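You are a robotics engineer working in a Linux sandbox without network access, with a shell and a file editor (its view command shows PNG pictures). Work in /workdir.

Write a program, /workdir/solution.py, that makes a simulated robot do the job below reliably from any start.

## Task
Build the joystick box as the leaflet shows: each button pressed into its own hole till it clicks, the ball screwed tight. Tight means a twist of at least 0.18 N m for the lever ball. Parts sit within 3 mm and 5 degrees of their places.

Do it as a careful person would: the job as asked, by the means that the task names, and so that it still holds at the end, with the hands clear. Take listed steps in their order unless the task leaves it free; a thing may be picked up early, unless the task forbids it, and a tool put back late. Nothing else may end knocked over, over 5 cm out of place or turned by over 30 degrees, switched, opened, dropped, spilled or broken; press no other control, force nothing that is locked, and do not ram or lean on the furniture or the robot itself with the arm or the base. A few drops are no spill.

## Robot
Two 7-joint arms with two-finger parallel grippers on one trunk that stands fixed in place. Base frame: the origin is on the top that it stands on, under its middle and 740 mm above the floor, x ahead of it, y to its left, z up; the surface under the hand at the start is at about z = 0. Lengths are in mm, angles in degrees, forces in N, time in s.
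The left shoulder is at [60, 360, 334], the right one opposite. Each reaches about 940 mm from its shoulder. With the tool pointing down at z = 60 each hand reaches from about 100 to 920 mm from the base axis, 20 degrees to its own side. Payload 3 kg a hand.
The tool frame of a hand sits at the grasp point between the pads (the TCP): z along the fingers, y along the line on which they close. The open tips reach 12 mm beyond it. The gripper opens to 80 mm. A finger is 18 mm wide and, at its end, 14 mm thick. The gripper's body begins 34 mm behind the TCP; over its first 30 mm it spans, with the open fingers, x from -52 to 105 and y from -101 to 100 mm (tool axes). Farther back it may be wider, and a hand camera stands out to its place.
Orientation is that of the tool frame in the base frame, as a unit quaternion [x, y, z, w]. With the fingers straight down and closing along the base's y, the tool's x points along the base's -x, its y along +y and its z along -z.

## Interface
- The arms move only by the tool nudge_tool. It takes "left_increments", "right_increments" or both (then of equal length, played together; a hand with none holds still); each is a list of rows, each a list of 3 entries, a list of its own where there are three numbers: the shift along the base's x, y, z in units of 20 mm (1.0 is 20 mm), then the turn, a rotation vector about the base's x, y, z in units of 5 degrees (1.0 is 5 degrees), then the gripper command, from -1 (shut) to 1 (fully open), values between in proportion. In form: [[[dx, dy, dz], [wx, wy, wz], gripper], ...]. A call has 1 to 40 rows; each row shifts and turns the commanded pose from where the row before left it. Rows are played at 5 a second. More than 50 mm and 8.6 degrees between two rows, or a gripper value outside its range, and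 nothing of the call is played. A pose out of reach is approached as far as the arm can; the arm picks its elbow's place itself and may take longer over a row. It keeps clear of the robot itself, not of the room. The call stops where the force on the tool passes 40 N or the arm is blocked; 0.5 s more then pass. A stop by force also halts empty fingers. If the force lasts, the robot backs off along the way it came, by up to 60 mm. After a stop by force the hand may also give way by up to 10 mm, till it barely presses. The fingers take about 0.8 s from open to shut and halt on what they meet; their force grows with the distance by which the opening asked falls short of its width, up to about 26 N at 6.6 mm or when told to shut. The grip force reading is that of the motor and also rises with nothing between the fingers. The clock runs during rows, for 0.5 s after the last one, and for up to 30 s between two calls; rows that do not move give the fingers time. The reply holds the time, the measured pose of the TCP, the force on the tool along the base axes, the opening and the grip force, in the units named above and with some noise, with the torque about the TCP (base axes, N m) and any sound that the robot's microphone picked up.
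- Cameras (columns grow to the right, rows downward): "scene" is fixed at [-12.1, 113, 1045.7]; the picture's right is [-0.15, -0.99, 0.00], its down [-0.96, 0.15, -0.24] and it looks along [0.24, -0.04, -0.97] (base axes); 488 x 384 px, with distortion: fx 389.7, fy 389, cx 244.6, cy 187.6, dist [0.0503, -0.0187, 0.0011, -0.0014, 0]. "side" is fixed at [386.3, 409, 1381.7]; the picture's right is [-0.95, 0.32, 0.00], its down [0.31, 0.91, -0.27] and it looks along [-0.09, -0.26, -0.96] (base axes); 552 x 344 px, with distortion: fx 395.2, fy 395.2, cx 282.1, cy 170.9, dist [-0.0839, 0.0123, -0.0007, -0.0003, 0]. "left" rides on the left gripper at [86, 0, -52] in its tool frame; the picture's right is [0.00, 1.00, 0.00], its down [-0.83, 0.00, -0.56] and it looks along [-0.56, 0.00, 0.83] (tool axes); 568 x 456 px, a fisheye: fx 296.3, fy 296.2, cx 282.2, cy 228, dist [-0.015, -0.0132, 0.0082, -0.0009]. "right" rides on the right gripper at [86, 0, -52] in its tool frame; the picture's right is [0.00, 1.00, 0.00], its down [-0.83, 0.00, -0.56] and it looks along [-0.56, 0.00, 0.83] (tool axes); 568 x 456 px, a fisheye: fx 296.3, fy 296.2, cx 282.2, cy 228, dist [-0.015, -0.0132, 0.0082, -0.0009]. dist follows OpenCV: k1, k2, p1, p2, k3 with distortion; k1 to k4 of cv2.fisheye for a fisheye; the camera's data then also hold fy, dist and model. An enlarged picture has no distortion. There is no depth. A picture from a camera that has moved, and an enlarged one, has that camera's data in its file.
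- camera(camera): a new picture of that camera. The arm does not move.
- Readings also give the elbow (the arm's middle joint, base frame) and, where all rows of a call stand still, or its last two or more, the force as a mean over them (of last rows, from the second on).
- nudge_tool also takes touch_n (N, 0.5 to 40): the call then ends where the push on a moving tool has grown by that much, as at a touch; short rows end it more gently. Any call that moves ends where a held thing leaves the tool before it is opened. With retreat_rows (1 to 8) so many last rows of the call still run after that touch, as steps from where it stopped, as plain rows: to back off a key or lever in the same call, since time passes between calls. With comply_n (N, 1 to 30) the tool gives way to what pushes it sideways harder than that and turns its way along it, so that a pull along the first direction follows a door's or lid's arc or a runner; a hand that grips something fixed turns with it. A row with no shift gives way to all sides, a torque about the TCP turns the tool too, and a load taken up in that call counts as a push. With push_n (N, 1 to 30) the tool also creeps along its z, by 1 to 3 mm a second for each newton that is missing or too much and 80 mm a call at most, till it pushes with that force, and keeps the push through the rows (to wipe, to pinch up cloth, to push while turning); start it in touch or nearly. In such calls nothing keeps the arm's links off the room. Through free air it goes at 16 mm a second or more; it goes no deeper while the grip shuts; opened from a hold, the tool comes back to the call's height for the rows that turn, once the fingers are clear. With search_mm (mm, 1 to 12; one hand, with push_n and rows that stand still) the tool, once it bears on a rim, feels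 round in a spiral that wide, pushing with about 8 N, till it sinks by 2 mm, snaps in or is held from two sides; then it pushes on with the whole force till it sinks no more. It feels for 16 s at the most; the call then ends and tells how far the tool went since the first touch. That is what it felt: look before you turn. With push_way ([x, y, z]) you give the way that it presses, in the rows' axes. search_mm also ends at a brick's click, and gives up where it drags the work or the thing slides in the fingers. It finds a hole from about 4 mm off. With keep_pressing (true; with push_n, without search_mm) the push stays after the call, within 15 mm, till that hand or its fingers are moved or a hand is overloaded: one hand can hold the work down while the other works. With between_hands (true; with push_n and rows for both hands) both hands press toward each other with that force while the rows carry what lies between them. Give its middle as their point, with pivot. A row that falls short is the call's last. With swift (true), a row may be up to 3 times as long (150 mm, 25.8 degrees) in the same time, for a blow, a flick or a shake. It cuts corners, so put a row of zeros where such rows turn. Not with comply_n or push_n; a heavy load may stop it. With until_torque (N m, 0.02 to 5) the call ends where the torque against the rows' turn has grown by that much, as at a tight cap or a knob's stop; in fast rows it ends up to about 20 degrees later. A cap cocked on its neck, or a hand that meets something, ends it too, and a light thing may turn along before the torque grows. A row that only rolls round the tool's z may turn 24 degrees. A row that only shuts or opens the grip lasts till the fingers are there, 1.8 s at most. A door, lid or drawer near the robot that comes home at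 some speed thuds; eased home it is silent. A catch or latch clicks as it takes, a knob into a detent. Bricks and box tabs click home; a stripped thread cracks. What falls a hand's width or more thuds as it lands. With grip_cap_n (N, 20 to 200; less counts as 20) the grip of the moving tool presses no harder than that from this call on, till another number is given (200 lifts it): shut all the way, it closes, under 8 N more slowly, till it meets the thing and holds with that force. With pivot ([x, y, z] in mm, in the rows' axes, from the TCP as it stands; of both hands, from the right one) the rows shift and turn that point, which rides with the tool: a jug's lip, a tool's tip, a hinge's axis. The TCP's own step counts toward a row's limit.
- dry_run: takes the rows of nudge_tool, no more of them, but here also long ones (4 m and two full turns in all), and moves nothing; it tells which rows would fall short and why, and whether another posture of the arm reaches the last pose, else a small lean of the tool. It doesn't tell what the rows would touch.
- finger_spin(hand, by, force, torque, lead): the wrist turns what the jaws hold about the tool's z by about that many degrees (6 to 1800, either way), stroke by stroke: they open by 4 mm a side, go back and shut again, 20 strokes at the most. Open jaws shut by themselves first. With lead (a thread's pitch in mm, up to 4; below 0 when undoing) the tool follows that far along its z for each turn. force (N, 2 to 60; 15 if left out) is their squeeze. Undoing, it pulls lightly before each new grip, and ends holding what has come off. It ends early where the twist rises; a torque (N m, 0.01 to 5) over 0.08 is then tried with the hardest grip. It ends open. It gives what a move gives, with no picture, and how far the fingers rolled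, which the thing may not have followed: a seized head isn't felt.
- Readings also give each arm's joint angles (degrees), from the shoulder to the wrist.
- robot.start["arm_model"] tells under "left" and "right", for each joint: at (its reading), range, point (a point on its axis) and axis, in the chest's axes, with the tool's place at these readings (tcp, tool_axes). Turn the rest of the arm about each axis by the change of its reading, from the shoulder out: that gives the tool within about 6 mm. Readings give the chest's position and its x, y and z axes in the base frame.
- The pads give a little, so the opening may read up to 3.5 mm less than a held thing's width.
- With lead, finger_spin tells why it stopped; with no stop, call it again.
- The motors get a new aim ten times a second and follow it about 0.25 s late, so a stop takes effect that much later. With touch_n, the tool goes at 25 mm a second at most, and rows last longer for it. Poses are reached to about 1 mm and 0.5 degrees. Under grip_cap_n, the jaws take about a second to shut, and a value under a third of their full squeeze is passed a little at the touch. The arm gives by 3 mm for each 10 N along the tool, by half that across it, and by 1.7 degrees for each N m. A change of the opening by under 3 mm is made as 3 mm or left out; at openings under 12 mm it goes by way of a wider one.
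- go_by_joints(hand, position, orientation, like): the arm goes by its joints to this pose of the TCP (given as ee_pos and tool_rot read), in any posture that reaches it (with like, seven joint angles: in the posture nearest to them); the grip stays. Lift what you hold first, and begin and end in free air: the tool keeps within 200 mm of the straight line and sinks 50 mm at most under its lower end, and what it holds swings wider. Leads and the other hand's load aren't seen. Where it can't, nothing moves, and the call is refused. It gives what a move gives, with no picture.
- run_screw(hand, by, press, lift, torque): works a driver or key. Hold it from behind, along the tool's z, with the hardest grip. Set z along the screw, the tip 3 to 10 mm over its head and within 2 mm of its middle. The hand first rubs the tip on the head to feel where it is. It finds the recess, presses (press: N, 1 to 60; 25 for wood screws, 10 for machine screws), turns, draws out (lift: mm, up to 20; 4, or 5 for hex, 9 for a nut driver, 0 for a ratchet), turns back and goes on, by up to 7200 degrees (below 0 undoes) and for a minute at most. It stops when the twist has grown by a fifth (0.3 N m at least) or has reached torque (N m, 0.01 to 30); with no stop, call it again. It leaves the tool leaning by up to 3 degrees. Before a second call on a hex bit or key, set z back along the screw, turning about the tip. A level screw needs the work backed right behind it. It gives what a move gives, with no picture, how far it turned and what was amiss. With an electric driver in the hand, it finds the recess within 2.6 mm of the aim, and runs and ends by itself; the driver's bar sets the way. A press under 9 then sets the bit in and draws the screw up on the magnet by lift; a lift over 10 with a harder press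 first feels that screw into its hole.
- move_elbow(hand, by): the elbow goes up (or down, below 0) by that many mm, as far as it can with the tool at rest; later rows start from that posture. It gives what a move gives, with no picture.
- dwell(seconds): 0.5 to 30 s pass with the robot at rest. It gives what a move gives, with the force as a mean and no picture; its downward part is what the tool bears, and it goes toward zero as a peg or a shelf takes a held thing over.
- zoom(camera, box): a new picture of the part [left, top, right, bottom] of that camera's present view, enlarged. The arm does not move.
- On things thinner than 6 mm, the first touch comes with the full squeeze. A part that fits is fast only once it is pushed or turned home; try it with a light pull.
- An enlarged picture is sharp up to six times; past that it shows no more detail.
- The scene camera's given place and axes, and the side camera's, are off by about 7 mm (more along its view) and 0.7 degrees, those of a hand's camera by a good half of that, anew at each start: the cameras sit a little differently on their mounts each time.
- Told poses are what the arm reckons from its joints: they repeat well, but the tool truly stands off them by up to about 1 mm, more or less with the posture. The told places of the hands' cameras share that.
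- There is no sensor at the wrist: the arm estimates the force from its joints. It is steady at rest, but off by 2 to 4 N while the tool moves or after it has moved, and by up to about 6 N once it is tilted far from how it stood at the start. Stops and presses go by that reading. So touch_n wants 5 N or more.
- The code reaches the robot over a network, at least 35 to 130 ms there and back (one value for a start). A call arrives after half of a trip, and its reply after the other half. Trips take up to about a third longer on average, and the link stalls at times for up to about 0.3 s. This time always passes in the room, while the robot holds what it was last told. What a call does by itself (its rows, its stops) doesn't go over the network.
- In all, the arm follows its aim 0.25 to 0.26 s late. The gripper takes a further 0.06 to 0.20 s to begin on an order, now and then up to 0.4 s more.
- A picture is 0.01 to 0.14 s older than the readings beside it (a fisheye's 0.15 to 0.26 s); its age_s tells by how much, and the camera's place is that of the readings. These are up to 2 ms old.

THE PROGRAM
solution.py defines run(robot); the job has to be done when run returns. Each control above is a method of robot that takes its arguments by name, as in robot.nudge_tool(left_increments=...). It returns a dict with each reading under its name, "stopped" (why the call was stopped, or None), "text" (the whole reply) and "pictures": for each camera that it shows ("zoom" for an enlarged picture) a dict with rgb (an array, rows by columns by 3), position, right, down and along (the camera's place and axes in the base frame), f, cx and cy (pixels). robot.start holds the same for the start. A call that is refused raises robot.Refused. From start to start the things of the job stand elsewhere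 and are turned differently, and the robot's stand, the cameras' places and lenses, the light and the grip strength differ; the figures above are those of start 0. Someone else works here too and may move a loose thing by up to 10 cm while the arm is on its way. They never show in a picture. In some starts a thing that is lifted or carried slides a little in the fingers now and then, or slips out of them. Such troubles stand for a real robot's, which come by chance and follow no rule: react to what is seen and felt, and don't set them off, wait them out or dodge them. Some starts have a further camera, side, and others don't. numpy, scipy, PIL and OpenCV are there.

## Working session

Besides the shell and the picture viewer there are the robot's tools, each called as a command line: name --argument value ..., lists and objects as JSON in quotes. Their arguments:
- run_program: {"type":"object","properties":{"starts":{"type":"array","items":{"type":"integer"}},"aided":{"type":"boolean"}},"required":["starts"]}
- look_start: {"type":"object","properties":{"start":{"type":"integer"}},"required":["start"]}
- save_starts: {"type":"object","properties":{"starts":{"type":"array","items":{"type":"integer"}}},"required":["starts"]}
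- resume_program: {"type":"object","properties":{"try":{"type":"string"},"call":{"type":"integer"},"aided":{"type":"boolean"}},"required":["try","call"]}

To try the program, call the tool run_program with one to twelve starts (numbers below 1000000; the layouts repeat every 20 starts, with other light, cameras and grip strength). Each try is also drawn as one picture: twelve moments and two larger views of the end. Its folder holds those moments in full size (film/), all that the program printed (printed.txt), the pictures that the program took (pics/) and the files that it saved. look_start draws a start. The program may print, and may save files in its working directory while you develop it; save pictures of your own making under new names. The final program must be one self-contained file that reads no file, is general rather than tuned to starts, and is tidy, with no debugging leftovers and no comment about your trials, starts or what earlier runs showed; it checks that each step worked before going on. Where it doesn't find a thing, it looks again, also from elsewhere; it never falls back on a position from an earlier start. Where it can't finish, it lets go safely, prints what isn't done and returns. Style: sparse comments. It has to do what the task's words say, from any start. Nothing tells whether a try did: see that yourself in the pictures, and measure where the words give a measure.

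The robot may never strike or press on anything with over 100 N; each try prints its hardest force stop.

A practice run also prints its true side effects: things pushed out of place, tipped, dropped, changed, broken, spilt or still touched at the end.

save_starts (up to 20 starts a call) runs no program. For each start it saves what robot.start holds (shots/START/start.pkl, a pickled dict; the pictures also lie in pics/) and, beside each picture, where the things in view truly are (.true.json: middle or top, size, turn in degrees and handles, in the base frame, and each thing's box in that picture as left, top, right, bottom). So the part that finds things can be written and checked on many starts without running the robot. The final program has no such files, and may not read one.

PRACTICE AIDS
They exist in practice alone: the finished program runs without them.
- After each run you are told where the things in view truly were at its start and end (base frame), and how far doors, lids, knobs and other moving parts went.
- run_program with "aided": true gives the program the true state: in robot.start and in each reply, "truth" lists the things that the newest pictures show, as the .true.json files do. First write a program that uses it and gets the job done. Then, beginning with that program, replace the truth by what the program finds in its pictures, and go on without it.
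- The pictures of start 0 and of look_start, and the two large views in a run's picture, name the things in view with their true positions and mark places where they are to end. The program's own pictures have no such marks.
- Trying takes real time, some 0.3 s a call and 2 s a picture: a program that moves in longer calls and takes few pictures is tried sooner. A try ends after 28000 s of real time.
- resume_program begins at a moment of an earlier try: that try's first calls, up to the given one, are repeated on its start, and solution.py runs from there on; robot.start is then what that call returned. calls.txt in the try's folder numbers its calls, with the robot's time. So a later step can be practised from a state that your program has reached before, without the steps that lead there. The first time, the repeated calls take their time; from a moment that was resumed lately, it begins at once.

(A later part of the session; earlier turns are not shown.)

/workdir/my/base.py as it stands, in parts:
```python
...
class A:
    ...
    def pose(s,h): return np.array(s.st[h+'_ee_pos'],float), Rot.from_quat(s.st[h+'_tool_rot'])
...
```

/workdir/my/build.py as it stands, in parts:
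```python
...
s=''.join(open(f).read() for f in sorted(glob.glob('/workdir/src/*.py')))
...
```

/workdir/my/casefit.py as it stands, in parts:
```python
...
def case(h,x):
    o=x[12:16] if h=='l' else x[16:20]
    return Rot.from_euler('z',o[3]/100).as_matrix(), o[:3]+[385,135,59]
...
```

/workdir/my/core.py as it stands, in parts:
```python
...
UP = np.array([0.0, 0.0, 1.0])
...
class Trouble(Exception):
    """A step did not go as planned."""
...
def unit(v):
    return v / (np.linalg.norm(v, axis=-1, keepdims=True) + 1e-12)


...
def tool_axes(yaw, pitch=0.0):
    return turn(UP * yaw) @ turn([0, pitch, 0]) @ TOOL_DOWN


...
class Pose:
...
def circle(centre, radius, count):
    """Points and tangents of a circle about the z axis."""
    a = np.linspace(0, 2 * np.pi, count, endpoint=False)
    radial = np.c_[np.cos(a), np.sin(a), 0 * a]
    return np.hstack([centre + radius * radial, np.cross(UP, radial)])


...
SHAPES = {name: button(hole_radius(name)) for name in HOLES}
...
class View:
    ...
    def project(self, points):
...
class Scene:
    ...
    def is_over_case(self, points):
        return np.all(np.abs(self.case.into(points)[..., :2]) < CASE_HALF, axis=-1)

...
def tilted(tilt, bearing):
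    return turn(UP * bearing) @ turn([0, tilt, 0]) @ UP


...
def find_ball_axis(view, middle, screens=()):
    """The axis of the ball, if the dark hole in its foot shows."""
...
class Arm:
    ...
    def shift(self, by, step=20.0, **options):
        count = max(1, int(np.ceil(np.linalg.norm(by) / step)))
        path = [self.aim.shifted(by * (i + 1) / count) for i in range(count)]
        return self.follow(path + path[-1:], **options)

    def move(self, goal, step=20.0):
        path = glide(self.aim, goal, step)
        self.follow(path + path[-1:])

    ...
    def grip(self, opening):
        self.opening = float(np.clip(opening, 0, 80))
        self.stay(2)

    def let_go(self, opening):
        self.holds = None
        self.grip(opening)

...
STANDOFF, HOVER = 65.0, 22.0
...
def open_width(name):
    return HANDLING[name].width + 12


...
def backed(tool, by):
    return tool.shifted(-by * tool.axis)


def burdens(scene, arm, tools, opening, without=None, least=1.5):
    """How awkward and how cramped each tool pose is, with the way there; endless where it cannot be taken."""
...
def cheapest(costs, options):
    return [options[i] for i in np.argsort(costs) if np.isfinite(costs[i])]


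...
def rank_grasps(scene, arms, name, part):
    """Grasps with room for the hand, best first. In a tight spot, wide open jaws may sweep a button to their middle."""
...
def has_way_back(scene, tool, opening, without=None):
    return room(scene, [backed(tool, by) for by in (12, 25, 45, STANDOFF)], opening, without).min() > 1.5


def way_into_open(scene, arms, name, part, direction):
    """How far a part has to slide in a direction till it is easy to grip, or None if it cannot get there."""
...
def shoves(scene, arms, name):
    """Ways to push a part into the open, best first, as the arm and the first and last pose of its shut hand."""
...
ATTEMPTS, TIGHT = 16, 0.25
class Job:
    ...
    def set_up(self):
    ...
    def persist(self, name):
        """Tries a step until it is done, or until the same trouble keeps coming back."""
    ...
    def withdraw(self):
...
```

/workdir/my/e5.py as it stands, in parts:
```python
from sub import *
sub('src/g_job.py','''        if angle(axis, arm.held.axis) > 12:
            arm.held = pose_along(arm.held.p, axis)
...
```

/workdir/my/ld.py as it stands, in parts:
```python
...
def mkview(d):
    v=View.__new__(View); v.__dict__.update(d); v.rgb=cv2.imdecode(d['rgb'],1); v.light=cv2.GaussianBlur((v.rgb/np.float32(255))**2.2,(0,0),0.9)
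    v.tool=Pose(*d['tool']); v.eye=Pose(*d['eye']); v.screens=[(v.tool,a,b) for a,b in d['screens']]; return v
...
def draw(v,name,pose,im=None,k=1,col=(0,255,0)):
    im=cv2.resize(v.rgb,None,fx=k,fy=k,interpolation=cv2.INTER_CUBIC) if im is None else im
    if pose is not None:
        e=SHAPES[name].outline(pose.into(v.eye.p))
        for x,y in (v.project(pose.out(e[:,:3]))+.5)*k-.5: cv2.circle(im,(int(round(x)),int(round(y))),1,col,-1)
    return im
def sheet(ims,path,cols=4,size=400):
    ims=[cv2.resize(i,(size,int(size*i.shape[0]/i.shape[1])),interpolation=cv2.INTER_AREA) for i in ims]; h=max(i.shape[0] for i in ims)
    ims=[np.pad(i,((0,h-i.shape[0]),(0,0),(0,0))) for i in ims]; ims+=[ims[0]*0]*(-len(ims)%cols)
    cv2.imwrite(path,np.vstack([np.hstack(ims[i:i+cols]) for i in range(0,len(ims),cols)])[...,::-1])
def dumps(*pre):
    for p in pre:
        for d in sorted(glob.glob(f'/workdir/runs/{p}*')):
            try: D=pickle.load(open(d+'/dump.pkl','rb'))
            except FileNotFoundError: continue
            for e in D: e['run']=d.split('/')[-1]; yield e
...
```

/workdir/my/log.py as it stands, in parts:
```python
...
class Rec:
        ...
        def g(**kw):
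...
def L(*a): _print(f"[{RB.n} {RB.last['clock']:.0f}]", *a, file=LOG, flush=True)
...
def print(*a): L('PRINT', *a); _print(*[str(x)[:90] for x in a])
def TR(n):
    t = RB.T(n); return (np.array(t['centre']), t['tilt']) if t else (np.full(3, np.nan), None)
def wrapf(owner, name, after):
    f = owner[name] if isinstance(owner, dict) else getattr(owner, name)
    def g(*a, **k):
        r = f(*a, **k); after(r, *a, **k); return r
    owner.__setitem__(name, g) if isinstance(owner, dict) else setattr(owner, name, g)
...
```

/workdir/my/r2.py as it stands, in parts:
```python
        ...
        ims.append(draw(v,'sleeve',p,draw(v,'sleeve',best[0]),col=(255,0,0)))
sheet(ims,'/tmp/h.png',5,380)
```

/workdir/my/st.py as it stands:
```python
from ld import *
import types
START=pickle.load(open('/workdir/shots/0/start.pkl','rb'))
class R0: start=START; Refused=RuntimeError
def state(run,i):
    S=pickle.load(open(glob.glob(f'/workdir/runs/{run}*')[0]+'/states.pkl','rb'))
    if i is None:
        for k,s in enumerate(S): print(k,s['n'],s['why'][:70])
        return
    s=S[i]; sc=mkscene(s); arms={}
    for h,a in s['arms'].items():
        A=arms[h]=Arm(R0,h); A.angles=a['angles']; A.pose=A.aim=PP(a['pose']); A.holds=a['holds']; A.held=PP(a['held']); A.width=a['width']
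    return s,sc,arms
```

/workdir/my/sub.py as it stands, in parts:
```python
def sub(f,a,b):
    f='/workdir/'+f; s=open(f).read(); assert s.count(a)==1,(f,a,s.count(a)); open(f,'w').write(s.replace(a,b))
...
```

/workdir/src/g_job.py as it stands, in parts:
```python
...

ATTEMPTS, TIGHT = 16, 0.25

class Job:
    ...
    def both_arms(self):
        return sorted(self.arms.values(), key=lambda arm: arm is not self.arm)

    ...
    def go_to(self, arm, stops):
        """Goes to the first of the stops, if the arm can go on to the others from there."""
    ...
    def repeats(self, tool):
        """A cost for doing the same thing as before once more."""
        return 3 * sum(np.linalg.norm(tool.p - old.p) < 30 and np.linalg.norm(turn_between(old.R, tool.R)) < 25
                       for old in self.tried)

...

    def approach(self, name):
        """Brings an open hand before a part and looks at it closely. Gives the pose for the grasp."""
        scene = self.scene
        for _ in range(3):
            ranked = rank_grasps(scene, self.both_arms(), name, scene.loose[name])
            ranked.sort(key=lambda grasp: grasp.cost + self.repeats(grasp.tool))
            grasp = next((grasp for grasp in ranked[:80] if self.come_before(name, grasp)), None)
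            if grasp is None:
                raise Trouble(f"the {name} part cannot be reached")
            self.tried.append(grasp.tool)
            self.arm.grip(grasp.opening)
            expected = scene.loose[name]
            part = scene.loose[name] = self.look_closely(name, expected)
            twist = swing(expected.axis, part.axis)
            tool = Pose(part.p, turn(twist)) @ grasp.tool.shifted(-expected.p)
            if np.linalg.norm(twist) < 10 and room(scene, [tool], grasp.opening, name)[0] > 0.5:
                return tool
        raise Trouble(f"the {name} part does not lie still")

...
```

```bash
cd /workdir && cat my/drop.py my/log.py my/build.py my/rep.py my/d6.py; ls runs | tail -8
```

```text
# ---------------- development only: lets each part fall once, somewhere on its way ----------------
import zlib
_travel = Arm.travel; DROPPED = set(); ATTEMPTS = 9
def travel(a, route, goal):
    rng = np.random.default_rng([zlib.crc32(RB.start['pictures']['right']['rgb'].tobytes()), len(DROPPED)])
    if a.holds and a.holds not in DROPPED and a.holds in WHICH:
        n = a.holds; DROPPED.add(n)
        fine = np.vstack([a.chain.paced(x, y, 22) for x, y in zip(route, route[1:])]); k = int(np.clip(rng.uniform(FROM, 1.0) * len(fine), 4, len(fine) - 1))
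        leg = np.cumsum([len(a.chain.paced(x, y, 22)) for x, y in zip(route, route[1:])]).searchsorted(k - 3, 'right')
        _travel(a, np.vstack([route[:leg + 1], fine[k - 4]]), a.chain.poses(fine[k - 4][None])[0])
        P = a.chain.poses(fine[k - 3:k + 1])
        if n == 'ball':
            tw = np.r_[0, 0, 0, a.aim.R[:, 1] * rng.choice([-35, 35])]; a.move(a.aim.nudged(tw)); P = [p.nudged(tw) for p in P]
        rows = a.rows(P); R = list(rows.values())[0]
        for r in R[1:]: r[2] = (a.width + 9) / 40 - 1
        a.read(RB.nudge_tool(**rows)); a.aim = a.pose; L('DROP', n, a.pose.p); a.holds = None; a.shift(UP * 25); a.grip(0); RB.dwell(seconds=3); RB.camera(camera='scene'); RB.camera(camera=a.hand); L('DROPPED AT', *TR(n))
        raise Trouble(f'dropped {n}')
    return _travel(a, route, goal)
Arm.travel = travel
def work(s):
    s.set_up()
    for name in STEPS[FIRST:]:
        s.is_placed, s.was_held, s.tried = False, False, []
        for _ in range(ATTEMPTS):
            try: s.fit(name)
            except (Trouble, s.robot.Refused) as trouble: L('PRINT', trouble); s.is_stale = True
            if name in s.scene.fitted: break
        else:
            print('GAVE UP', name)
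            if s.arm.holds: s.withdraw()
Job.work = work
WHICH, FROM = STEPS, 0.1
FIRST = 0
ATTEMPTS = 12


# ---------------- development only ----------------
import pickle, time, traceback
np.set_printoptions(precision=1, suppress=True, linewidth=200)
class Rec:
    def __init__(s, robot):
        s._r = robot; s.start = robot.start; s.Refused = robot.Refused; s.last = robot.start; s.n = 0; s.truth = {}; s.pics = []
        s._t(robot.start)
    def _t(s, r):
        for t in r.get('truth') or []: s.truth[t['name']] = t
    def __getattr__(s, k):
        f = getattr(s._r, k)
        def g(**kw):
            try: r = f(**kw)
            except s.Refused as e: L('    REFUSED', k, e, np.array(kw.get('position', 0)), np.array(kw.get('like', 0))); s.n += 1; raise
            s.n += 1; s._t(r)
            if k == 'go_by_joints':
                d = np.array(r[kw['hand'] + '_joint angles']) - kw['like']
                if np.abs(d).max() > 12 or r['stopped']: L('    POSTURE', np.array(kw['position']), np.array(kw['like']), d, r['stopped'])
            if 'left_ee_pos' in r: s.last = r
            o = {a: b for a, b in kw.items() if 'increments' not in a}
            if k == 'dry_run' and 'short' in r['text']: L('    dry', r['text'].replace(' would fall short','').replace(' (1 is at the shoulder)','')[:4]+' '+r['text'].split('(',1)[1][:170])
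            if k in ('nudge_tool', 'finger_spin') and (o or r['stopped'] or r.get('heard')):
                h = kw.get('hand') or [a for a in kw if 'incr' in a][0].split('_')[0]
                L('    ', k, o, r[h + '_ee_pos'], 'F', r[h + '_force'], 'w', r[h + '_grip_width'], r.get('heard'), (r['stopped'] or '')[:100].replace('the force on the tool changed by as much as was asked', 'TOUCH')[:80], [v for a, v in r.items() if 'went since' in a or 'rolled' in a])
            return r
        return g
    def T(s, n):
        n = {'case': 'joystick case', 'red': 'red arc'}.get(n, n)
        for k, t in s.truth.items():
            if n in k: return t
LOG = open('log.txt', 'w')
def L(*a): _print(f"[{RB.n} {RB.last['clock']:.0f}]", *a, file=LOG, flush=True)
_print = print
def print(*a): L('PRINT', *a); _print(*[str(x)[:90] for x in a])
def TR(n):
    t = RB.T(n); return (np.array(t['centre']), t['tilt']) if t else (np.full(3, np.nan), None)
def wrapf(owner, name, after):
    f = owner[name] if isinstance(owner, dict) else getattr(owner, name)
    def g(*a, **k):
        r = f(*a, **k); after(r, *a, **k); return r
    owner.__setitem__(name, g) if isinstance(owner, dict) else setattr(owner, name, g)
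G = globals(); DUMP = []
def keep(kind, view, **k):
    v = dict(view.__dict__); v.pop('light'); v['rgb'] = cv2.imencode('.png', v['rgb'])[1]
    v['tool'] = (view.tool.p, view.tool.R); v['eye'] = (view.eye.p, view.eye.R); v['screens'] = [(a, b) for _, a, b in view.screens]
    sc = JB.scene; P = lambda p: p and (p.p, p.R)
    DUMP.append(dict(kind=kind, n=RB.n, view=v, case=P(sc.case), board=P(sc.board), leaflet=P(sc.leaflet), fitted=list(sc.fitted), white=JB.white, hand=JB.arm.hand,
                     truth={n: TR(n) for n in STEPS + ['case']}, **{a: P(b) if isinstance(b, Pose) else b for a, b in k.items()}))
def _ex(r, view, scene, name, near, white, reach=9, like=None):
    L('  examine', name, 'like' if like else '', r[0].p, f'tilt {angle(r[0].axis, UP):.0f} sup {r[1]:.2f} err', r[0].p - TR(name)[0], TR(name)[1])
    if like: keep('close', view, name=name, like=like, pose=r[0])
wrapf(G, 'examine', _ex)
import collections, resource
FITS = []
def _fp(r, view, *a, **k):
    FITS.append((r, view))
    if len(FITS) > 1: FITS[-2] = (FITS[-2][0], None)
wrapf(G, 'fit_part', _fp)
wrapf(G, 'fit_level', lambda r, *a, **k: FITS.append((r, None)))
wrapf(G, 'fit_mount', lambda r, v: L('mount', r[0], r[1].p - TR('case')[0], r[2], f'yaw {heading(r[1].R[:, 0]):.2f}'))
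wrapf(Job, 'map_furniture', lambda r, j, v: L('furniture', [round(f[0][1], 2) for f in FITS[-2:]], j.scene.board and j.scene.board.p, j.scene.leaflet and j.scene.leaflet.p))
wrapf(Job, 'refit_case', lambda r, j, v: L('  case', j.scene.case.p, f'{heading(j.scene.case.R[:, 0]):.1f} sup {FITS[-1][0][1]:.2f} err', (j.scene.case.p - TR('case')[0])[:2]))
_mh = Job.measure_held
def mh(j, v):
    b = j.arm.held; n0 = len(FITS); r = _mh(j, v); a = j.arm; p = v.tool @ a.held
    L('  held', b.p, '->', a.held.p, f'lean {lean_in_hand(b.axis):.1f} -> {lean_in_hand(a.held.axis):.1f} sup {max(f[0][1] for f in FITS[n0:]):.2f} err', p.p - TR(a.holds)[0], f'tilt {angle(p.axis, UP):.1f}', TR(a.holds)[1])
    keep('held', v, name=a.holds, before=b, pose=a.held); return r
Job.measure_held = mh
def _hs(r, j, n):
    L('  over seat', r, f'{max(f[0][1] for f in FITS[-int(np.ceil(HANDLING[n].entry / 4)):]):.2f} true', TR(n)[0] - j.scene.seat(n), TR(n)[1]); keep('seat', FITS[-1][1], name=n)
wrapf(Job, 'height_over_seat', _hs)
wrapf(Job, 'pick', lambda r, j, n: L('PICKED', n, j.arm.hand, f'w {j.arm.width} lean {lean_in_hand(j.arm.held.axis):.0f} q {j.arm.angles}'))
wrapf(Job, 'set_down', lambda r, j: L('SET DOWN', j.arm.pose.p))
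wrapf(Arm, 'settle', lambda r, a, goal, w: L('    settled', a.pose.p - goal.p, 'aim', a.aim.p - goal.p, 'rot', turn_between(goal.R, a.pose.R)))
def _fo(r, a, reply, aim, may_stop=False):
    if JB.scene.board is not None:
        g = arm_room(JB.scene, a, a.angles[None])[0]
        if g < 0: L('    ELBOW', a.hand, a.angles, f'gap {g:.0f}')
    if not may_stop and not a.is_at(aim, 3, 2): L('    short', a.hand, a.pose.p - aim.p, turn_between(aim.R, a.pose.R))
wrapf(G, 'find_route', lambda r, sc, a, stops: r is not None or L('    no route', a.hand, stops[0].p, 'tail', -stops[0].axis * 10))
wrapf(Job, 'survey', lambda r, j, w: L('SURVEY missing', [n for n in STEPS if n not in (*j.scene.loose, *j.scene.fitted)]))
wrapf(Arm, 'arrive', _fo)
_ji = Job.__init__
def ji(j, r):
    global JB; JB = j; _ji(j, r)
Job.__init__ = ji
_run = run
def run(robot):
    global RB; RB = Rec(robot)
    try: _run(RB)
    except Exception: _print(traceback.format_exc()[-600:])
    L('END', len(JB.scene.fitted), f'cpu {time.process_time():.0f} mem {resource.getrusage(0).ru_maxrss // 1024}'); pickle.dump(DUMP, open('dump.pkl', 'wb'))
STATES = []
_tinit = Trouble.__init__
def tinit(t, *a):
    _tinit(t, *a); sc = JB.scene; P = lambda p: p and (p.p, p.R)
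    STATES.append(dict(n=RB.n, why=str(a), case=P(sc.case), board=P(sc.board), leaflet=P(sc.leaflet), rest=sc.rest and (P(sc.rest[0]), sc.rest[1]), fitted=list(sc.fitted),
        loose={n: P(p) for n, p in sc.loose.items()}, hand=JB.arm.hand, truth=dict(RB.truth),
        arms={h: dict(angles=a.angles, pose=P(a.pose), holds=a.holds, held=P(a.held), mount=a.mount, width=a.width) for h, a in JB.arms.items()}))
    pickle.dump(STATES, open('states.pkl', 'wb'))
Trouble.__init__ = tinit
def _id(r, j, arm, view, name, near):
    if j.was_held: keep('ident', view, name=name, near=near, pose=r, arm=arm.hand)
wrapf(Job, 'identify', _id)
wrapf(G, 'find_ball_axis', lambda r, v, m, screens=(): screens and keep('hole', v, name='ball', near=m))
wrapf(Job, 'find_hole', lambda r, j: L('HOLE', j.arm.held.axis * 10, f'tilt {angle((j.arm.pose @ j.arm.held).axis, UP):.0f}', TR('ball')[1]))
import sys,glob
s=''.join(open(f).read() for f in sorted(glob.glob('/workdir/src/*.py')))
open('/workdir/my/core.py','w').write(s)
for t in sys.argv[1:]: s+=open('/workdir/my/%s.py'%t).read()
open('/workdir/solution.py','w').write(s)
compile(s,'solution.py','exec')
import sys,re,glob
N=60
for d in sorted(sum((glob.glob(f'/workdir/runs/{a}*') for a in sys.argv[1:]),[])):
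    out=[]
    for l in open(d+'/log.txt').read().splitlines():
        n=l[1:].split()[0]; b=l.split('] ',1)[1].strip()
        if m:=re.match(r'PICKED (\w+) (\w)\w+ w (\S+) lean (\S+)',b): out.append(f'{m[1]}:{m[2]}{m[4]}')
        elif b.startswith('SET DOWN'): out.append('>')
        elif m:=re.match(r'DROPPED AT (.*)',b): out.append('\n  DROP'+re.sub(r'[\s.]+',' ',m[1]))
        elif b.startswith('PRINT') and 'dropped' not in b: out.append(f'<{n} {b[6:70]}>')
        elif re.match(r'HOLE|ELBOW|END',b): out.append(f'({n} '+re.sub(r'\s+',' ',b)[:70]+')')
        elif 'search_mm' in b: out.append('S')
        elif 'no route' in b: out.append('nr')
    s=' '.join(out); s=re.sub(r'(nr ){2,}',lambda m:f'nr*{len(m[0])//3} ',s); s=re.sub(r'(<\d+ ([^>]*)> )(<\d+ \2> )+',lambda m:m[1]+f'x{m[0].count("<")} ',s)
    print('==',d.split('/')[-1],s[:2500])
from st import *
import copy
S=pickle.load(open('scenes.pkl','rb'))
s,_,arms=state('036_start646',2); A=list(arms.values()); rng=np.random.default_rng(0)
for i in range(0,20,1):
    sc=copy.deepcopy(S[i]); sc.board.p[2]=9; out=[]
    for n in rng.choice(['teal','red','sleeve','ball'],2,replace=False):
        y=sc.case.p[1]+rng.uniform(-140,140); ax=UP if n=='ball' else tilted(90 if n=='sleeve' else 83,rng.choice([90,-90]))
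        P=[sc.resting(n,np.array([x,y,30.]),-UP,ax) for x in np.arange(sc.board.p[0]+150,sc.board.p[0]+185,1.5)]
        z=np.array([p.p[2] for p in P]); part=P[np.where(z<z.min()+.3)[0][-1]]; sc.loose={n:part}
        r=rank_grasps(sc,A,n,part); 
        if r:
            h=r[0].tool.into(part.p); t=f'{r[0].cost:.0f} off{h[0]:.0f} back{h[2]:.0f}'
        else: t='NONE'
        out.append(f'{n} x{part.p[0]-sc.board.p[0]-150:.0f} z{part.p[2]:.0f}: {t} shoves {len(shoves(sc,A,n))}')
    print(i,f'gap {sc.leaflet.p[0]-sc.board.p[0]-150:.0f}',' | '.join(out),flush=True)
035_start637
035_start638
036_start640
036_start643
036_start646
036_start648
036_start652
036_start659
```

```bash
cd /workdir/my && cat > e1.py <<'EOF'
from sub import *
sub('src/g_job.py','''    def approach(self, name):
        """Brings an open hand before a part and looks at it closely. Gives the pose for the grasp."""
        scene = self.scene
        for _ in range(3):
            ranked = rank_grasps(scene, self.both_arms(), name, scene.loose[name])
            ranked.sort(key=lambda grasp: grasp.cost + self.repeats(grasp.tool))
''','''    def shove(self, name):
        """Pushes a part out of a tight spot with shut fingers. Tells whether there was a way to."""
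        options = shoves(self.scene, self.both_arms(), name)[:20]
        for arm, first, last in sorted(options, key=lambda option: self.repeats(option[1])):
            arm.grip(0)
            if has_way_back(self.scene, first, 0) and self.go_to(arm, [backed(first, STANDOFF), first, last]):
                self.tried.append(first)
                arm.move(backed(first, 25))
                if not arm.shift(first.p - arm.aim.p, 5, touch_n=8):
                    arm.shift(last.p - first.p, 7.5, touch_n=9)
                    arm.shift(unit(first.p - last.p) * 6)
                arm.move(backed(arm.aim, STANDOFF))
                return True
        return False

    def approach(self, name):
        """Brings an open hand before a part and looks at it closely. Gives the pose for the grasp."""
        scene = self.scene
        for _ in range(3):
            ranked = rank_grasps(scene, self.both_arms(), name, scene.loose[name])
            ranked.sort(key=lambda grasp: grasp.cost + self.repeats(grasp.tool))
            is_cramped = not ranked or ranked[0].cost + self.repeats(ranked[0].tool) > CRAMPED
            if is_cramped and not scene.is_over_case(scene.loose[name].p) and self.shove(name):
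                raise Trouble(f"the {name} part had to be pushed into the open")
''')
sub('src/g_job.py','ATTEMPTS, TIGHT = 16, 0.25','ATTEMPTS, CRAMPED, TIGHT = 16, 30, 0.25')
EOF
python3 e1.py; cd ..; grep -n "LEAFLET_" src/b_shapes.py src/c_view.py | head; cat my/st.py; cat my/check.py | head -30
```

```text
src/b_shapes.py:122:LEAFLET_SLOPE, LEAFLET_LENGTH, LEAFLET_HALF_WIDTH = turn([0, -60, 0]), 308.0, 210.5
src/b_shapes.py:134:    return (edges.reshape(-1, 3) @ LEAFLET_SLOPE.T).reshape(edges.shape)
from ld import *
import types
START=pickle.load(open('/workdir/shots/0/start.pkl','rb'))
class R0: start=START; Refused=RuntimeError
def state(run,i):
    S=pickle.load(open(glob.glob(f'/workdir/runs/{run}*')[0]+'/states.pkl','rb'))
    if i is None:
        for k,s in enumerate(S): print(k,s['n'],s['why'][:70])
        return
    s=S[i]; sc=mkscene(s); arms={}
    for h,a in s['arms'].items():
        A=arms[h]=Arm(R0,h); A.angles=a['angles']; A.pose=A.aim=PP(a['pose']); A.holds=a['holds']; A.held=PP(a['held']); A.width=a['width']
    return s,sc,arms
# undefined global names, unused names, long lines
import ast,builtins,symtable,sys,re
f=sys.argv[1] if len(sys.argv)>1 else '/workdir/solution.py'; s=open(f).read(); top=symtable.symtable(s,f,'exec')
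defined={x.get_name() for x in top.get_symbols() if x.is_assigned() or x.is_imported() or x.is_namespace()}|set(dir(builtins)); used=set()
def walk(t):
    for x in t.get_symbols():
        if x.is_referenced() and (x.is_global() or t is top): used.add(x.get_name())
        if x.is_declared_global() and x.is_assigned(): defined.add(x.get_name())
    for c in t.get_children(): walk(c)
walk(top); print('undefined',used-defined,'unused',defined-used-set(dir(builtins)))
c=open('/workdir/my/core.py').read()
print('methods unused',[m for m in re.findall(r'    def (\w+)\(self',c) if not m.startswith('__') and len(re.findall(r'\.'+m+r'\b',c))==0])
print('long',[(i+1,len(l)) for i,l in enumerate(c.splitlines()) if len(l)>120],len(c.splitlines()),'lines')
```

```bash
cd /workdir/my && cat > groove.py <<'EOF'


# ---------------- development only: lets parts fall into the groove behind the case ----------------
import zlib
_place = Job.place; DROPPED = set(); ATTEMPTS = 10
def place(j, name):
    a, sc = j.arm, j.scene
    if name not in DROPPED:
        DROPPED.add(name)
        rng = np.random.default_rng([zlib.crc32(RB.start['pictures']['right']['rgb'].tobytes()), len(DROPPED)])
        at = np.array([sc.leaflet.p[0] + 10, sc.case.p[1] + rng.uniform(-130, 130), 105.])
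        tools = [Pose(at, tool_axes(y, l)) for y in range(0, 360, 15) for l in (0, 15, 30, -15)]
        for tool in cheapest(burdens(sc, a, tools, 50), tools)[:20]:
            if j.go_to(a, [backed(tool, 60), tool]):
                a.move(tool); a.let_go(open_width(name)); a.move(backed(tool, 60)); RB.dwell(seconds=3); RB.camera(camera='scene'); RB.camera(camera=a.hand)
                L('DROPPED AT', *TR(name), 'board', sc.board.p)
                raise Trouble(f'dropped {name}')
    return _place(j, name)
Job.place = place
def work(s):
    s.set_up()
    for name in WHICH:
        try: s.persist(name)
        except Trouble as t:
            print('GAVE UP', name)
            if s.arm.holds: s.withdraw()
Job.work = work
WHICH = ['teal', 'red', 'white', 'ball']
EOF
cat >> log.py <<'EOF'
wrapf(Job, 'come_before', lambda r, j, n, g: r and L('GRASP', n, f'{g.cost:.0f}'))
wrapf(Job, 'shove', lambda r, j, n: L('SHOVE', n, r, j.scene.loose[n].p, j.arm.pose.p, j.arm.pose.axis * 10))
EOF
sed -i "s/elif re.match(r'HOLE|ELBOW|END',b)/elif m:=re.match(r'GRASP \\\\w+ (\\\\d+)',b): out.append(f'g{m[1]}')\n        elif re.match(r'HOLE|ELBOW|END|SHOVE',b)/" rep.py; cat rep.py | sed -n 8,14p; cd ..; python3 my/build.py log groove && python3 my/check.py
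```

```text
        elif b.startswith('SET DOWN'): out.append('>')
        elif m:=re.match(r'DROPPED AT (.*)',b): out.append('\n  DROP'+re.sub(r'[\s.]+',' ',m[1]))
        elif b.startswith('PRINT') and 'dropped' not in b: out.append(f'<{n} {b[6:70]}>')
        elif m:=re.match(r'GRASP \w+ (\d+)',b): out.append(f'g{m[1]}')
        elif re.match(r'HOLE|ELBOW|END|SHOVE',b): out.append(f'({n} '+re.sub(r'\s+',' ',b)[:70]+')')
        elif 'search_mm' in b: out.append('S')
        elif 'no route' in b: out.append('nr')
undefined set() unused {'button', 'collections'}
methods unused []
long [] 1828 lines
```

run_program --starts '[660,663,666,672]' --aided true

```text
start 660: the program ran to its end; ended at 1701 s after 1430 calls; force stops 0; side effects: none; picture: runs/037_start660/film.png
truly, at the start (base frame, mm): shaft sleeve middle [448.0, 341.0, 25.0], turned 175.0 degrees; dust washer middle [325.0, 361.0, 22.0], turned 90.0 degrees; large red arcade button middle [227.0, -95.0, 24.0], turned -146.0 degrees; large yellow arcade button middle [409.0, -63.0, 24.0], turned -78.0 degrees; large green arcade button middle [262.0, -32.0, 24.0], turned 107.0 degrees; large blue arcade button middle [430.0, -226.0, 24.0], turned -94.0 degrees; large white arcade button middle [113.0, -128.0, 15.0], turned 81.0 degrees; large orange arcade button middle [487.0, -134.0, 24.0], turned -144.0 degrees; small teal arcade button middle [316.0, -281.0, 13.0], turned 169.0 degrees; small purple arcade button middle [524.0, -57.0, 24.0], turned -83.0 degrees; lever ball middle [348.0, 472.0, 26.0], turned 154.0 degrees; joystick box leaflet middle [650.0, 135.0, 133.0], turned -90.0 degrees; peg rest middle [325.0, 395.0, 17.0], turned -90.0 degrees; joystick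 case middle [385.0, 135.0, 55.0], turned -90.0 degrees; grey project board middle [375.0, 135.0, 5.0], turned -90.0 degrees
truly, at the end (base frame, mm): shaft sleeve middle [448.0, 341.0, 25.0], turned 175.0 degrees; dust washer middle [325.0, 361.0, 22.0], turned 90.0 degrees; large red arcade button middle [389.0, 131.0, 54.0], turned -65.0 degrees; large yellow arcade button middle [409.0, -63.0, 24.0], turned -78.0 degrees; large green arcade button middle [262.0, -32.0, 24.0], turned 108.0 degrees; large blue arcade button middle [430.0, -226.0, 24.0], turned -93.0 degrees; large white arcade button middle [357.0, 89.0, 54.0], turned 171.0 degrees; large orange arcade button middle [487.0, -134.0, 24.0], turned -144.0 degrees; small teal arcade button middle [443.0, 179.0, 54.0], turned 88.0 degrees; small purple arcade button middle [524.0, -57.0, 24.0], turned -83.0 degrees; lever ball middle [475.0, 459.0, 26.0], turned 118.0 degrees
dropped teal
the teal part slipped out of the fingers
the teal part is no longer where it was seen
dropped red
the red part is no longer where it was seen
the red part slipped out of the fingers
dropped white
dropped ball
the ball part had to be pushed into the open
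the ball part slipped out of the fingers
the ball part is no longer where it was seen
GAVE UP ball

start 663: the program ran to its end; ended at 1149 s after 803 calls; force stops 0; side effects: none; picture: runs/037_start663/film.png
truly, at the start (base frame, mm): shaft sleeve middle [505.0, 216.0, 25.0], turned 128.0 degrees; dust washer middle [325.0, 311.0, 22.0], turned 90.0 degrees; large red arcade button middle [198.0, -265.0, 15.0], turned -46.0 degrees; large yellow arcade button middle [402.0, -281.0, 24.0], turned 164.0 degrees; large green arcade button middle [176.0, -37.0, 15.0], turned -112.0 degrees; large blue arcade button middle [331.0, -175.0, 24.0], turned 1.0 degrees; large white arcade button middle [116.0, -164.0, 15.0], turned 163.0 degrees; large orange arcade button middle [332.0, -339.0, 15.0], turned 44.0 degrees; small teal arcade button middle [492.0, -244.0, 24.0], turned -8.0 degrees; small purple arcade button middle [520.0, -6.0, 24.0], turned -116.0 degrees; lever ball middle [383.0, 389.0, 26.0], turned -13.0 degrees; joystick box leaflet middle [650.0, 85.0, 133.0], turned -90.0 degrees; joystick case middle [385.0, 85.0, 55.0], turned -90.0 degrees; grey project board middle [375.0, 85.0, 5.0], turned -90.0 degrees; peg rest middle [325.0, 345.0, 17.0], turned -90.0 degrees
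truly, at the end (base frame, mm): shaft sleeve middle [505.0, 216.0, 25.0], turned 128.0 degrees; dust washer middle [325.0, 311.0, 22.0], turned 90.0 degrees; large red arcade button middle [389.0, 81.0, 54.0], turned -45.0 degrees; large yellow arcade button middle [402.0, -281.0, 24.0], turned 164.0 degrees; large green arcade button middle [176.0, -37.0, 15.0], turned -112.0 degrees; large blue arcade button middle [331.0, -175.0, 24.0], turned 1.0 degrees; large white arcade button middle [357.0, 39.0, 54.0], turned -78.0 degrees; large orange arcade button middle [332.0, -339.0, 15.0], turned 44.0 degrees; small teal arcade button middle [538.0, 34.0, 13.0], turned -12.0 degrees; small purple arcade button middle [521.0, -8.0, 24.0], turned -115.0 degrees; lever ball middle [373.0, 173.0, 107.0], turned -15.0 degrees
the teal part is no longer where it was seen
dropped teal
the teal part cannot be reached
the teal part cannot be reached
the teal part cannot be reached
the teal part cannot be reached
the teal part cannot be reached
GAVE UP teal
dropped red
dropped white
dropped ball

start 666: the program ran to its end; ended at 1544 s after 1116 calls; force stops 0; side effects: none; picture: runs/037_start666/film.png
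truly, at the start (base frame, mm): shaft sleeve middle [519.0, 55.0, 25.0], turned 80.0 degrees; dust washer middle [325.0, 211.0, 22.0], turned 90.0 degrees; large red arcade button middle [248.0, -399.0, 24.0], turned -180.0 degrees; large yellow arcade button middle [365.0, -403.0, 24.0], turned -41.0 degrees; large green arcade button middle [155.0, -122.0, 15.0], turned 83.0 degrees; large blue arcade button middle [336.0, -265.0, 24.0], turned -119.0 degrees; large white arcade button middle [108.0, -232.0, 15.0], turned 30.0 degrees; large orange arcade button middle [480.0, -339.0, 24.0], turned 81.0 degrees; small teal arcade button middle [518.0, -269.0, 24.0], turned 78.0 degrees; small purple arcade button middle [512.0, -79.0, 24.0], turned -70.0 degrees; lever ball middle [424.0, 333.0, 26.0], turned -70.0 degrees; joystick box leaflet middle [656.0, -27.0, 133.0], turned -90.0 degrees; joystick case middle [385.0, -15.0, 55.0], turned -90.0 degrees; grey project board middle [375.0, -15.0, 5.0], turned -90.0 degrees; peg rest middle [325.0, 245.0, 17.0], turned -90.0 degrees
truly, at the end (base frame, mm): shaft sleeve middle [519.0, 55.0, 25.0], turned 80.0 degrees; dust washer middle [325.0, 211.0, 22.0], turned 90.0 degrees; large red arcade button middle [390.0, -18.0, 54.0], turned 37.0 degrees; large yellow arcade button middle [365.0, -403.0, 24.0], turned -41.0 degrees; large green arcade button middle [155.0, -122.0, 15.0], turned 83.0 degrees; large blue arcade button middle [336.0, -265.0, 24.0], turned -119.0 degrees; large white arcade button middle [358.0, -60.0, 54.0], turned 45.0 degrees; large orange arcade button middle [480.0, -339.0, 24.0], turned 81.0 degrees; small teal arcade button middle [444.0, 30.0, 54.0], turned 83.0 degrees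; small purple arcade button middle [500.0, -78.0, 24.0], turned -66.0 degrees; lever ball middle [374.0, 74.0, 107.0], turned 158.0 degrees
dropped teal
the teal part had to be pushed into the open
dropped red
dropped white
the white part had to be pushed into the open
the white part is no longer where it was seen
the ball part is no longer where it was seen
dropped ball

start 672: the program ran to its end; ended at 1171 s after 919 calls; force stops 0; side effects: none; picture: runs/037_start672/film.png
truly, at the start (base frame, mm): shaft sleeve middle [512.0, 154.0, 25.0], turned -122.0 degrees; dust washer middle [325.0, 311.0, 22.0], turned 90.0 degrees; large red arcade button middle [209.0, -295.0, 19.0], turned 107.0 degrees; large yellow arcade button middle [273.0, -341.0, 15.0], turned -79.0 degrees; large green arcade button middle [208.0, 93.0, 15.0], turned 97.0 degrees; large blue arcade button middle [442.0, -241.0, 24.0], turned 7.0 degrees; large white arcade button middle [165.0, -204.0, 15.0], turned 96.0 degrees; large orange arcade button middle [338.0, -153.0, 24.0], turned -139.0 degrees; small teal arcade button middle [341.0, -338.0, 15.0], turned -121.0 degrees; small purple arcade button middle [502.0, 104.0, 24.0], turned 90.0 degrees; lever ball middle [421.0, 378.0, 26.0], turned 45.0 degrees; joystick case middle [385.0, 85.0, 55.0], turned -90.0 degrees; joystick box leaflet middle [651.0, 13.0, 133.0], turned -89.0 degrees; peg rest middle [325.0, 345.0, 17.0], turned -90.0 degrees; grey project board middle [375.0, 85.0, 5.0], turned -90.0 degrees
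truly, at the end (base frame, mm): shaft sleeve middle [512.0, 154.0, 25.0], turned -122.0 degrees; dust washer middle [325.0, 311.0, 22.0], turned 90.0 degrees; large red arcade button middle [390.0, 81.0, 54.0], turned -25.0 degrees; large yellow arcade button middle [273.0, -341.0, 15.0], turned -79.0 degrees; large green arcade button middle [208.0, 93.0, 15.0], turned 97.0 degrees; large blue arcade button middle [442.0, -241.0, 24.0], turned 7.0 degrees; large white arcade button middle [358.0, 39.0, 54.0], turned 44.0 degrees; large orange arcade button middle [338.0, -153.0, 24.0], turned -139.0 degrees; small teal arcade button middle [444.0, 129.0, 54.0], turned 66.0 degrees; small purple arcade button middle [502.0, 104.0, 24.0], turned 90.0 degrees; lever ball middle [374.0, 173.0, 107.0], turned 61.0 degrees
dropped teal
the teal part had to be pushed into the open
dropped red
dropped white
the ball part slipped out of the fingers
```

```bash
cd /workdir && python3 my/rep.py 037
```

```text
== 037_start660 g17 teal:l65 
  DROP[502 -4 22 ] 83 board [374 1 134 3 9 ] g20 teal:l-79 > g12 teal:l55 <263 the teal part slipped out of the fingers> g20 teal:l-135 > g11 <330 the teal part is no longer where it was seen> g11 teal:l-35 > g0 teal:l0 g0 red:l0 
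  DROP[492 195 24 ] 180 board [374 1 134 3 9 ] g26 red:l-160 > g20 red:l-135 > g11 <546 the red part is no longer where it was seen> g15 red:l60 <629 the red part slipped out of the fingers> g0 red:l-0 g2 white:l-5 
  DROP[540 46 16 ] 83 board [374 1 134 3 9 ] (769 SHOVE white False [540. 45.7 16.3] [400. 270. 369.9] [-5.3 -0. -8.5]) g38 white:l82 > g11 white:l55 > g0 white:l-0 g4 ball:l-0 
  DROP[541 204 17 ] 42 board [374 1 134 3 9 ] (954 SHOVE ball True [541.8 204. 16.9] [536.2 372.5 97.2] [ -0.9 0. -10. ]) <954 the ball part had to be pushed into the open> g20 ball:l140 (1024 HOLE [ 5.4 -3.4 7.7] tilt 127 126) > g14 ball:l-45 (1081 HOLE [-8.1 2. -5.5] tilt 105 107) > g1 ball:l0 <1116 the ball part slipped out of the fingers> g18 g19 g20 ball:l101 (1181 ELBOW right [ 23.1 -29.7 -7.1 119. 13.6 61.4 -26.9] gap -1) (1205 HOLE [ 0. 10. 0.] tilt 90 108) > g13 <1241 the ball part is no longer where it was seen> g15 ball:l110 (1317 HOLE [9.5 0. 3. ] tilt 168 167) > g9 ball:l50 (1358 HOLE [-0.5 -1.1 9.9] tilt 168 58) > g17 ball:l-85 (1404 ELBOW right [ 23.1 -30. -7.2 119.4 14.1 61.2 -27.5] gap -2) (1411 HOLE [ 7.4 -0. -6.7] tilt 133 133) > <1428 GAVE UP ball> (1430 END 3 cpu 403 mem 460)
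== 037_start663 g0 <117 the teal part is no longer where it was seen> g0 teal:r0 
  DROP[538 34 13 ] 83 board [374 3 84 9 9 ] (181 SHOVE teal False [540.7 32.5 13.1] [ 400.1 -190.1 370. ] [-5.3 0. -8.5) <181 the teal part cannot be reached> (200 SHOVE teal False [540.8 32.8 13.1] [ 400.1 -190. 370.1] [-5.3 0. -8.5]) <200 the teal part cannot be reached> (219 SHOVE teal False [540.8 32.8 13.1] [ 400.1 -190. 370.1] [-5.3 0. -8.5]) <219 the teal part cannot be reached> (238 SHOVE teal False [540.7 32.6 13.1] [ 400.1 -190.1 370.1] [-5.3 0. -8.5) <238 the teal part cannot be reached> (257 SHOVE teal False [540.3 32.5 13.1] [ 400.1 -190.1 370.1] [-5.3 0. -8.5) <257 the teal part cannot be reached> <257 GAVE UP teal> g1 red:l-0 
  DROP[487 113 24 ] 180 board [374 3 84 9 9 ] g26 red:l-165 > g19 red:l160 > g12 red:l60 > g0 red:l0 (500 ELBOW left [ 29.3 21.8 53.5 130.7 -28.2 38.5 -59.7] gap -3) g1 white:l-0 
  DROP[535 96 20 ] 54 board [374 3 84 9 9 ] (565 SHOVE white False [538.2 95.6 19. ] [399.4 270. 370. ] [-5.3 -0. -8.5]) g35 white:l61 > g0 white:l0 g2 ball:l0 
  DROP[495 6 25 ] 107 board [374 3 84 9 9 ] g13 ball:l20 (706 HOLE [-8.8 4.8 -0.3] tilt 106 107) > g9 ball:l-25 (756 HOLE [-3.1 -0. -9.5] tilt 67 68) > g0 ball:l-0 (803 END 3 cpu 403 mem 398)
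== 037_start666 g0 teal:r-0 
  DROP[ 547 -130 15 ] 0 board [373 9 -15 3 9 ] (172 SHOVE teal True [ 546.9 -131.9 15. ] [ 539.3 -222.6 94.3] [ -0. 0. -10) <172 the teal part had to be pushed into the open> g2 teal:r-15 g5 red:l-10 
  DROP[489 14 25 ] 83 board [373 9 -15 3 9 ] g21 red:l-69 > g12 red:r60 > g0 red:r0 g5 white:l-20 
  DROP[545 -87 16 ] 82 board [373 9 -15 3 9 ] (552 SHOVE white True [545.3 -88.4 16.2] [ 538.1 -218.3 96.6] [ 0. 0. -10.]) <552 the white part had to be pushed into the open> g19 <632 the white part is no longer where it was seen> g26 white:r96 > g12 white:r65 > g0 white:r0 g1 <787 the ball part is no longer where it was seen> g2 ball:r0 
  DROP[513 -3 25 ] 158 board [373 9 -15 3 9 ] g24 ball:r162 (923 HOLE [2.4 2. 9.5] tilt 109 107) > g16 ball:r115 (1000 HOLE [9.6 0.3 2.7] tilt 169 169) > g9 ball:r50 (1053 HOLE [ 8. 0.6 -6. ] tilt 138 137) > g0 ball:r-0 (1116 END 4 cpu 415 mem 427)
== 037_start672 g2 teal:l-0 
  DROP[541 57 15 ] 0 board [375 4 84 4 9 ] (193 SHOVE teal True [542.3 55.4 15. ] [ 535.1 -113.6 95.1] [ 0. 0. -10.]) <193 the teal part had to be pushed into the open> g3 teal:r-10 g4 red:l-20 
  DROP[489 16 25 ] 83 board [375 4 84 4 9 ] g19 red:l-65 > g14 red:l60 > g0 red:l0 g1 white:l-0 
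  DROP[489 2 24 ] 180 board [375 4 84 4 9 ] g27 white:l-165 > g19 white:l160 > g12 white:l65 > g0 white:l-0 g0 ball:l-0 <730 the ball part slipped out of the fingers> g0 g16 ball:l-85 (793 HOLE [-10. -0.1 -0.7] tilt 107 107) > g8 ball:l50 (867 HOLE [ 7.3 -0.6 -6.8] tilt 132 132) > g0 ball:l0 S (919 END 4 cpu 237 mem 330)
```

```bash
cd /workdir && grep -n "" runs/037_start660/log.txt | awk -F'[][ ]' '$2>=1300 && $2<=1362' | cut -c1-190 | head -30; cat my/ld.py; cd my; python3 -c "
from st import *
state('037_start663',None)
"
```

```text
372:[1317 1534] HOLE [9.5 0.  3. ] tilt 168 167
373:[1331 1568]     POSTURE [473.6 456.5 261. ] [  4.   1.   0. 132. -40.  83. -38.] [ 21.4   0.1 -21.5   0.    0.4  -0.3  -0.7] None
374:[1339 1577]      nudge_tool {'touch_n': 6} [474.6, 458.9, 27.9] F [-2.4, 0.7, 1.5] w 32.8 None stopped in row 5 (left hand): TOUCH; the commanded p []
375:[1341 1581] SET DOWN [499.4 416.1  70.3]
376:[1350 1588] GRASP ball 9
377:[1352 1589]   examine ball like [476.7 460.7  26.1] tilt 58 sup 0.91 err [-0.3 -0.3  0.1] 58
378:[1354 1593]      nudge_tool {'touch_n': 10} [476.9, 460.4, 25.5] F [-1.3, 2.1, -0.6] w 46.8 None  []
379:[1354 1593]     settled [ 0.2 -0.3 -0.6] aim [0. 0. 0.] rot [-0.1 -0.1 -0.2]
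380:[1357 1598] PICKED ball left w 33.1 lean 50 q [-15.2   8.8   1.4 151.5  23.   19.1 -96.1]
381:[1358 1598] HOLE [-0.5 -1.1  9.9] tilt 168 58
import pickle,glob,re,sys,numpy as np,cv2
import core; from core import *
np.set_printoptions(precision=2, suppress=True, linewidth=200)
PP=lambda t: t and Pose(*t)
def mkview(d):
    v=View.__new__(View); v.__dict__.update(d); v.rgb=cv2.imdecode(d['rgb'],1); v.light=cv2.GaussianBlur((v.rgb/np.float32(255))**2.2,(0,0),0.9)
    v.tool=Pose(*d['tool']); v.eye=Pose(*d['eye']); v.screens=[(v.tool,a,b) for a,b in d['screens']]; return v
def mkscene(d):
    s=Scene(); s.case,s.board,s.leaflet=PP(d['case']),PP(d['board']),PP(d['leaflet']); s.fitted=list(d['fitted'])
    if d.get('rest'): s.rest=(PP(d['rest'][0]),d['rest'][1])
    s.loose={n:PP(p) for n,p in d.get('loose',{}).items()}; return s
def draw(v,name,pose,im=None,k=1,col=(0,255,0)):
    im=cv2.resize(v.rgb,None,fx=k,fy=k,interpolation=cv2.INTER_CUBIC) if im is None else im
    if pose is not None:
        e=SHAPES[name].outline(pose.into(v.eye.p))
        for x,y in (v.project(pose.out(e[:,:3]))+.5)*k-.5: cv2.circle(im,(int(round(x)),int(round(y))),1,col,-1)
    return im
def sheet(ims,path,cols=4,size=400):
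    ims=[cv2.resize(i,(size,int(size*i.shape[0]/i.shape[1])),interpolation=cv2.INTER_AREA) for i in ims]; h=max(i.shape[0] for i in ims)
    ims=[np.pad(i,((0,h-i.shape[0]),(0,0),(0,0))) for i in ims]; ims+=[ims[0]*0]*(-len(ims)%cols)
    cv2.imwrite(path,np.vstack([np.hstack(ims[i:i+cols]) for i in range(0,len(ims),cols)])[...,::-1])
def dumps(*pre):
    for p in pre:
        for d in sorted(glob.glob(f'/workdir/runs/{p}*')):
            try: D=pickle.load(open(d+'/dump.pkl','rb'))
            except FileNotFoundError: continue
            for e in D: e['run']=d.split('/')[-1]; yield e
import json
CAMERA_PLACE,CAMERA_AXES=CAMERA.p,CAMERA.R
def picview(f,mount=np.zeros(6),opening=80):
    j=json.load(open(f[:-4]+'.json')); j['rgb']=cv2.imread(f)[...,::-1].copy()
    R=np.array([j['right'],j['down'],j['along']]).T@CAMERA_AXES.T
    return View(j,np.array(j['position'])-R@CAMERA_PLACE,mount,opening)
0 117 ('the teal part is no longer where it was seen',)
1 161 ('dropped teal',)
2 181 ('the teal part cannot be reached',)
3 200 ('the teal part cannot be reached',)
4 219 ('the teal part cannot be reached',)
5 238 ('the teal part cannot be reached',)
6 257 ('the teal part cannot be reached',)
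7 257 ('gave up on the teal part',)
8 326 ('dropped red',)
9 541 ('dropped white',)
10 670 ('dropped ball',)
```

```bash
cd /workdir/my && cat > d7.py <<'EOF'
from st import *
ims=[]
for e in dumps('037_start660'):
    if e['kind']=='hole':
        v=mkview(e['view']); ax=find_ball_axis(v,e['near'])
        print(e['n'],ax, e['truth']['ball'][1])
        im=draw(v,'ball',None)
        if ax is not None:
            x,y=v.project(e['near']-ax*SHAPES['ball'].half_height); cv2.circle(im,(int(x),int(y)),5,(0,255,0),1)
        cv2.putText(im,str(e['n']),(5,30),0,1,(255,255,0),2); ims.append(im)
sheet(ims,'/tmp/h.png',5,300)
s,sc,arms=state('037_start663',2); A=list(arms.values())
print({n:p.p for n,p in sc.loose.items()}, sc.leaflet.p, sc.board.p, sc.loose['teal'].axis)
for b in range(0,360,30): print(b, way_into_open(sc,A,'teal',sc.loose['teal'],sc.board.R@tilted(90,b)),end='; ')
print(len(shoves(sc,A,'teal')))
EOF
python3 d7.py
```

```text
990 None 158
1008 None 126
1011 None 126
1017 None 126
1024 None 126
1081 [ 0.03 -0.96 -0.26] 107
1114 None 58
1166 None 107
1188 None 108
1192 None 108
1198 None 108
1205 None 108
1279 None 107
1299 None 167
1302 None 167
1308 None 167
1317 [ 0.01 -0.22 -0.98] 167
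1358 [-0.   -0.22 -0.98] 58
1395 None 0
1411 [-0.01  0.73 -0.68] 133
{'washer': array([325.13, 311.38,  22.  ]), 'ball': array([383.74, 389.23,  25.06]), 'purple': array([519.12,  -7.01,  24.  ]), 'green': array([174.39, -36.28,  15.  ]), 'blue': array([ 329.11, -175.54,   24.  ]), 'sleeve': array([505.23, 215.62,  25.  ]), 'teal': array([540.67,  32.54,  13.14]), 'red': array([ 197.83, -263.82,   15.  ]), 'yellow': array([ 402.06, -281.82,   24.  ]), 'orange': array([ 331.8 , -339.75,   15.  ]), 'white': array([ 117.23, -162.21,   15.  ])} [551.93  84.13   0.41] [374.33  84.93   9.  ] [0.01 0.99 0.12]
0 None; 30 None; 60 None; 90 None; 120 None; 150 None; 180 None; 210 None; 240 None; 270 None; 300 None; 330 None; 0
```

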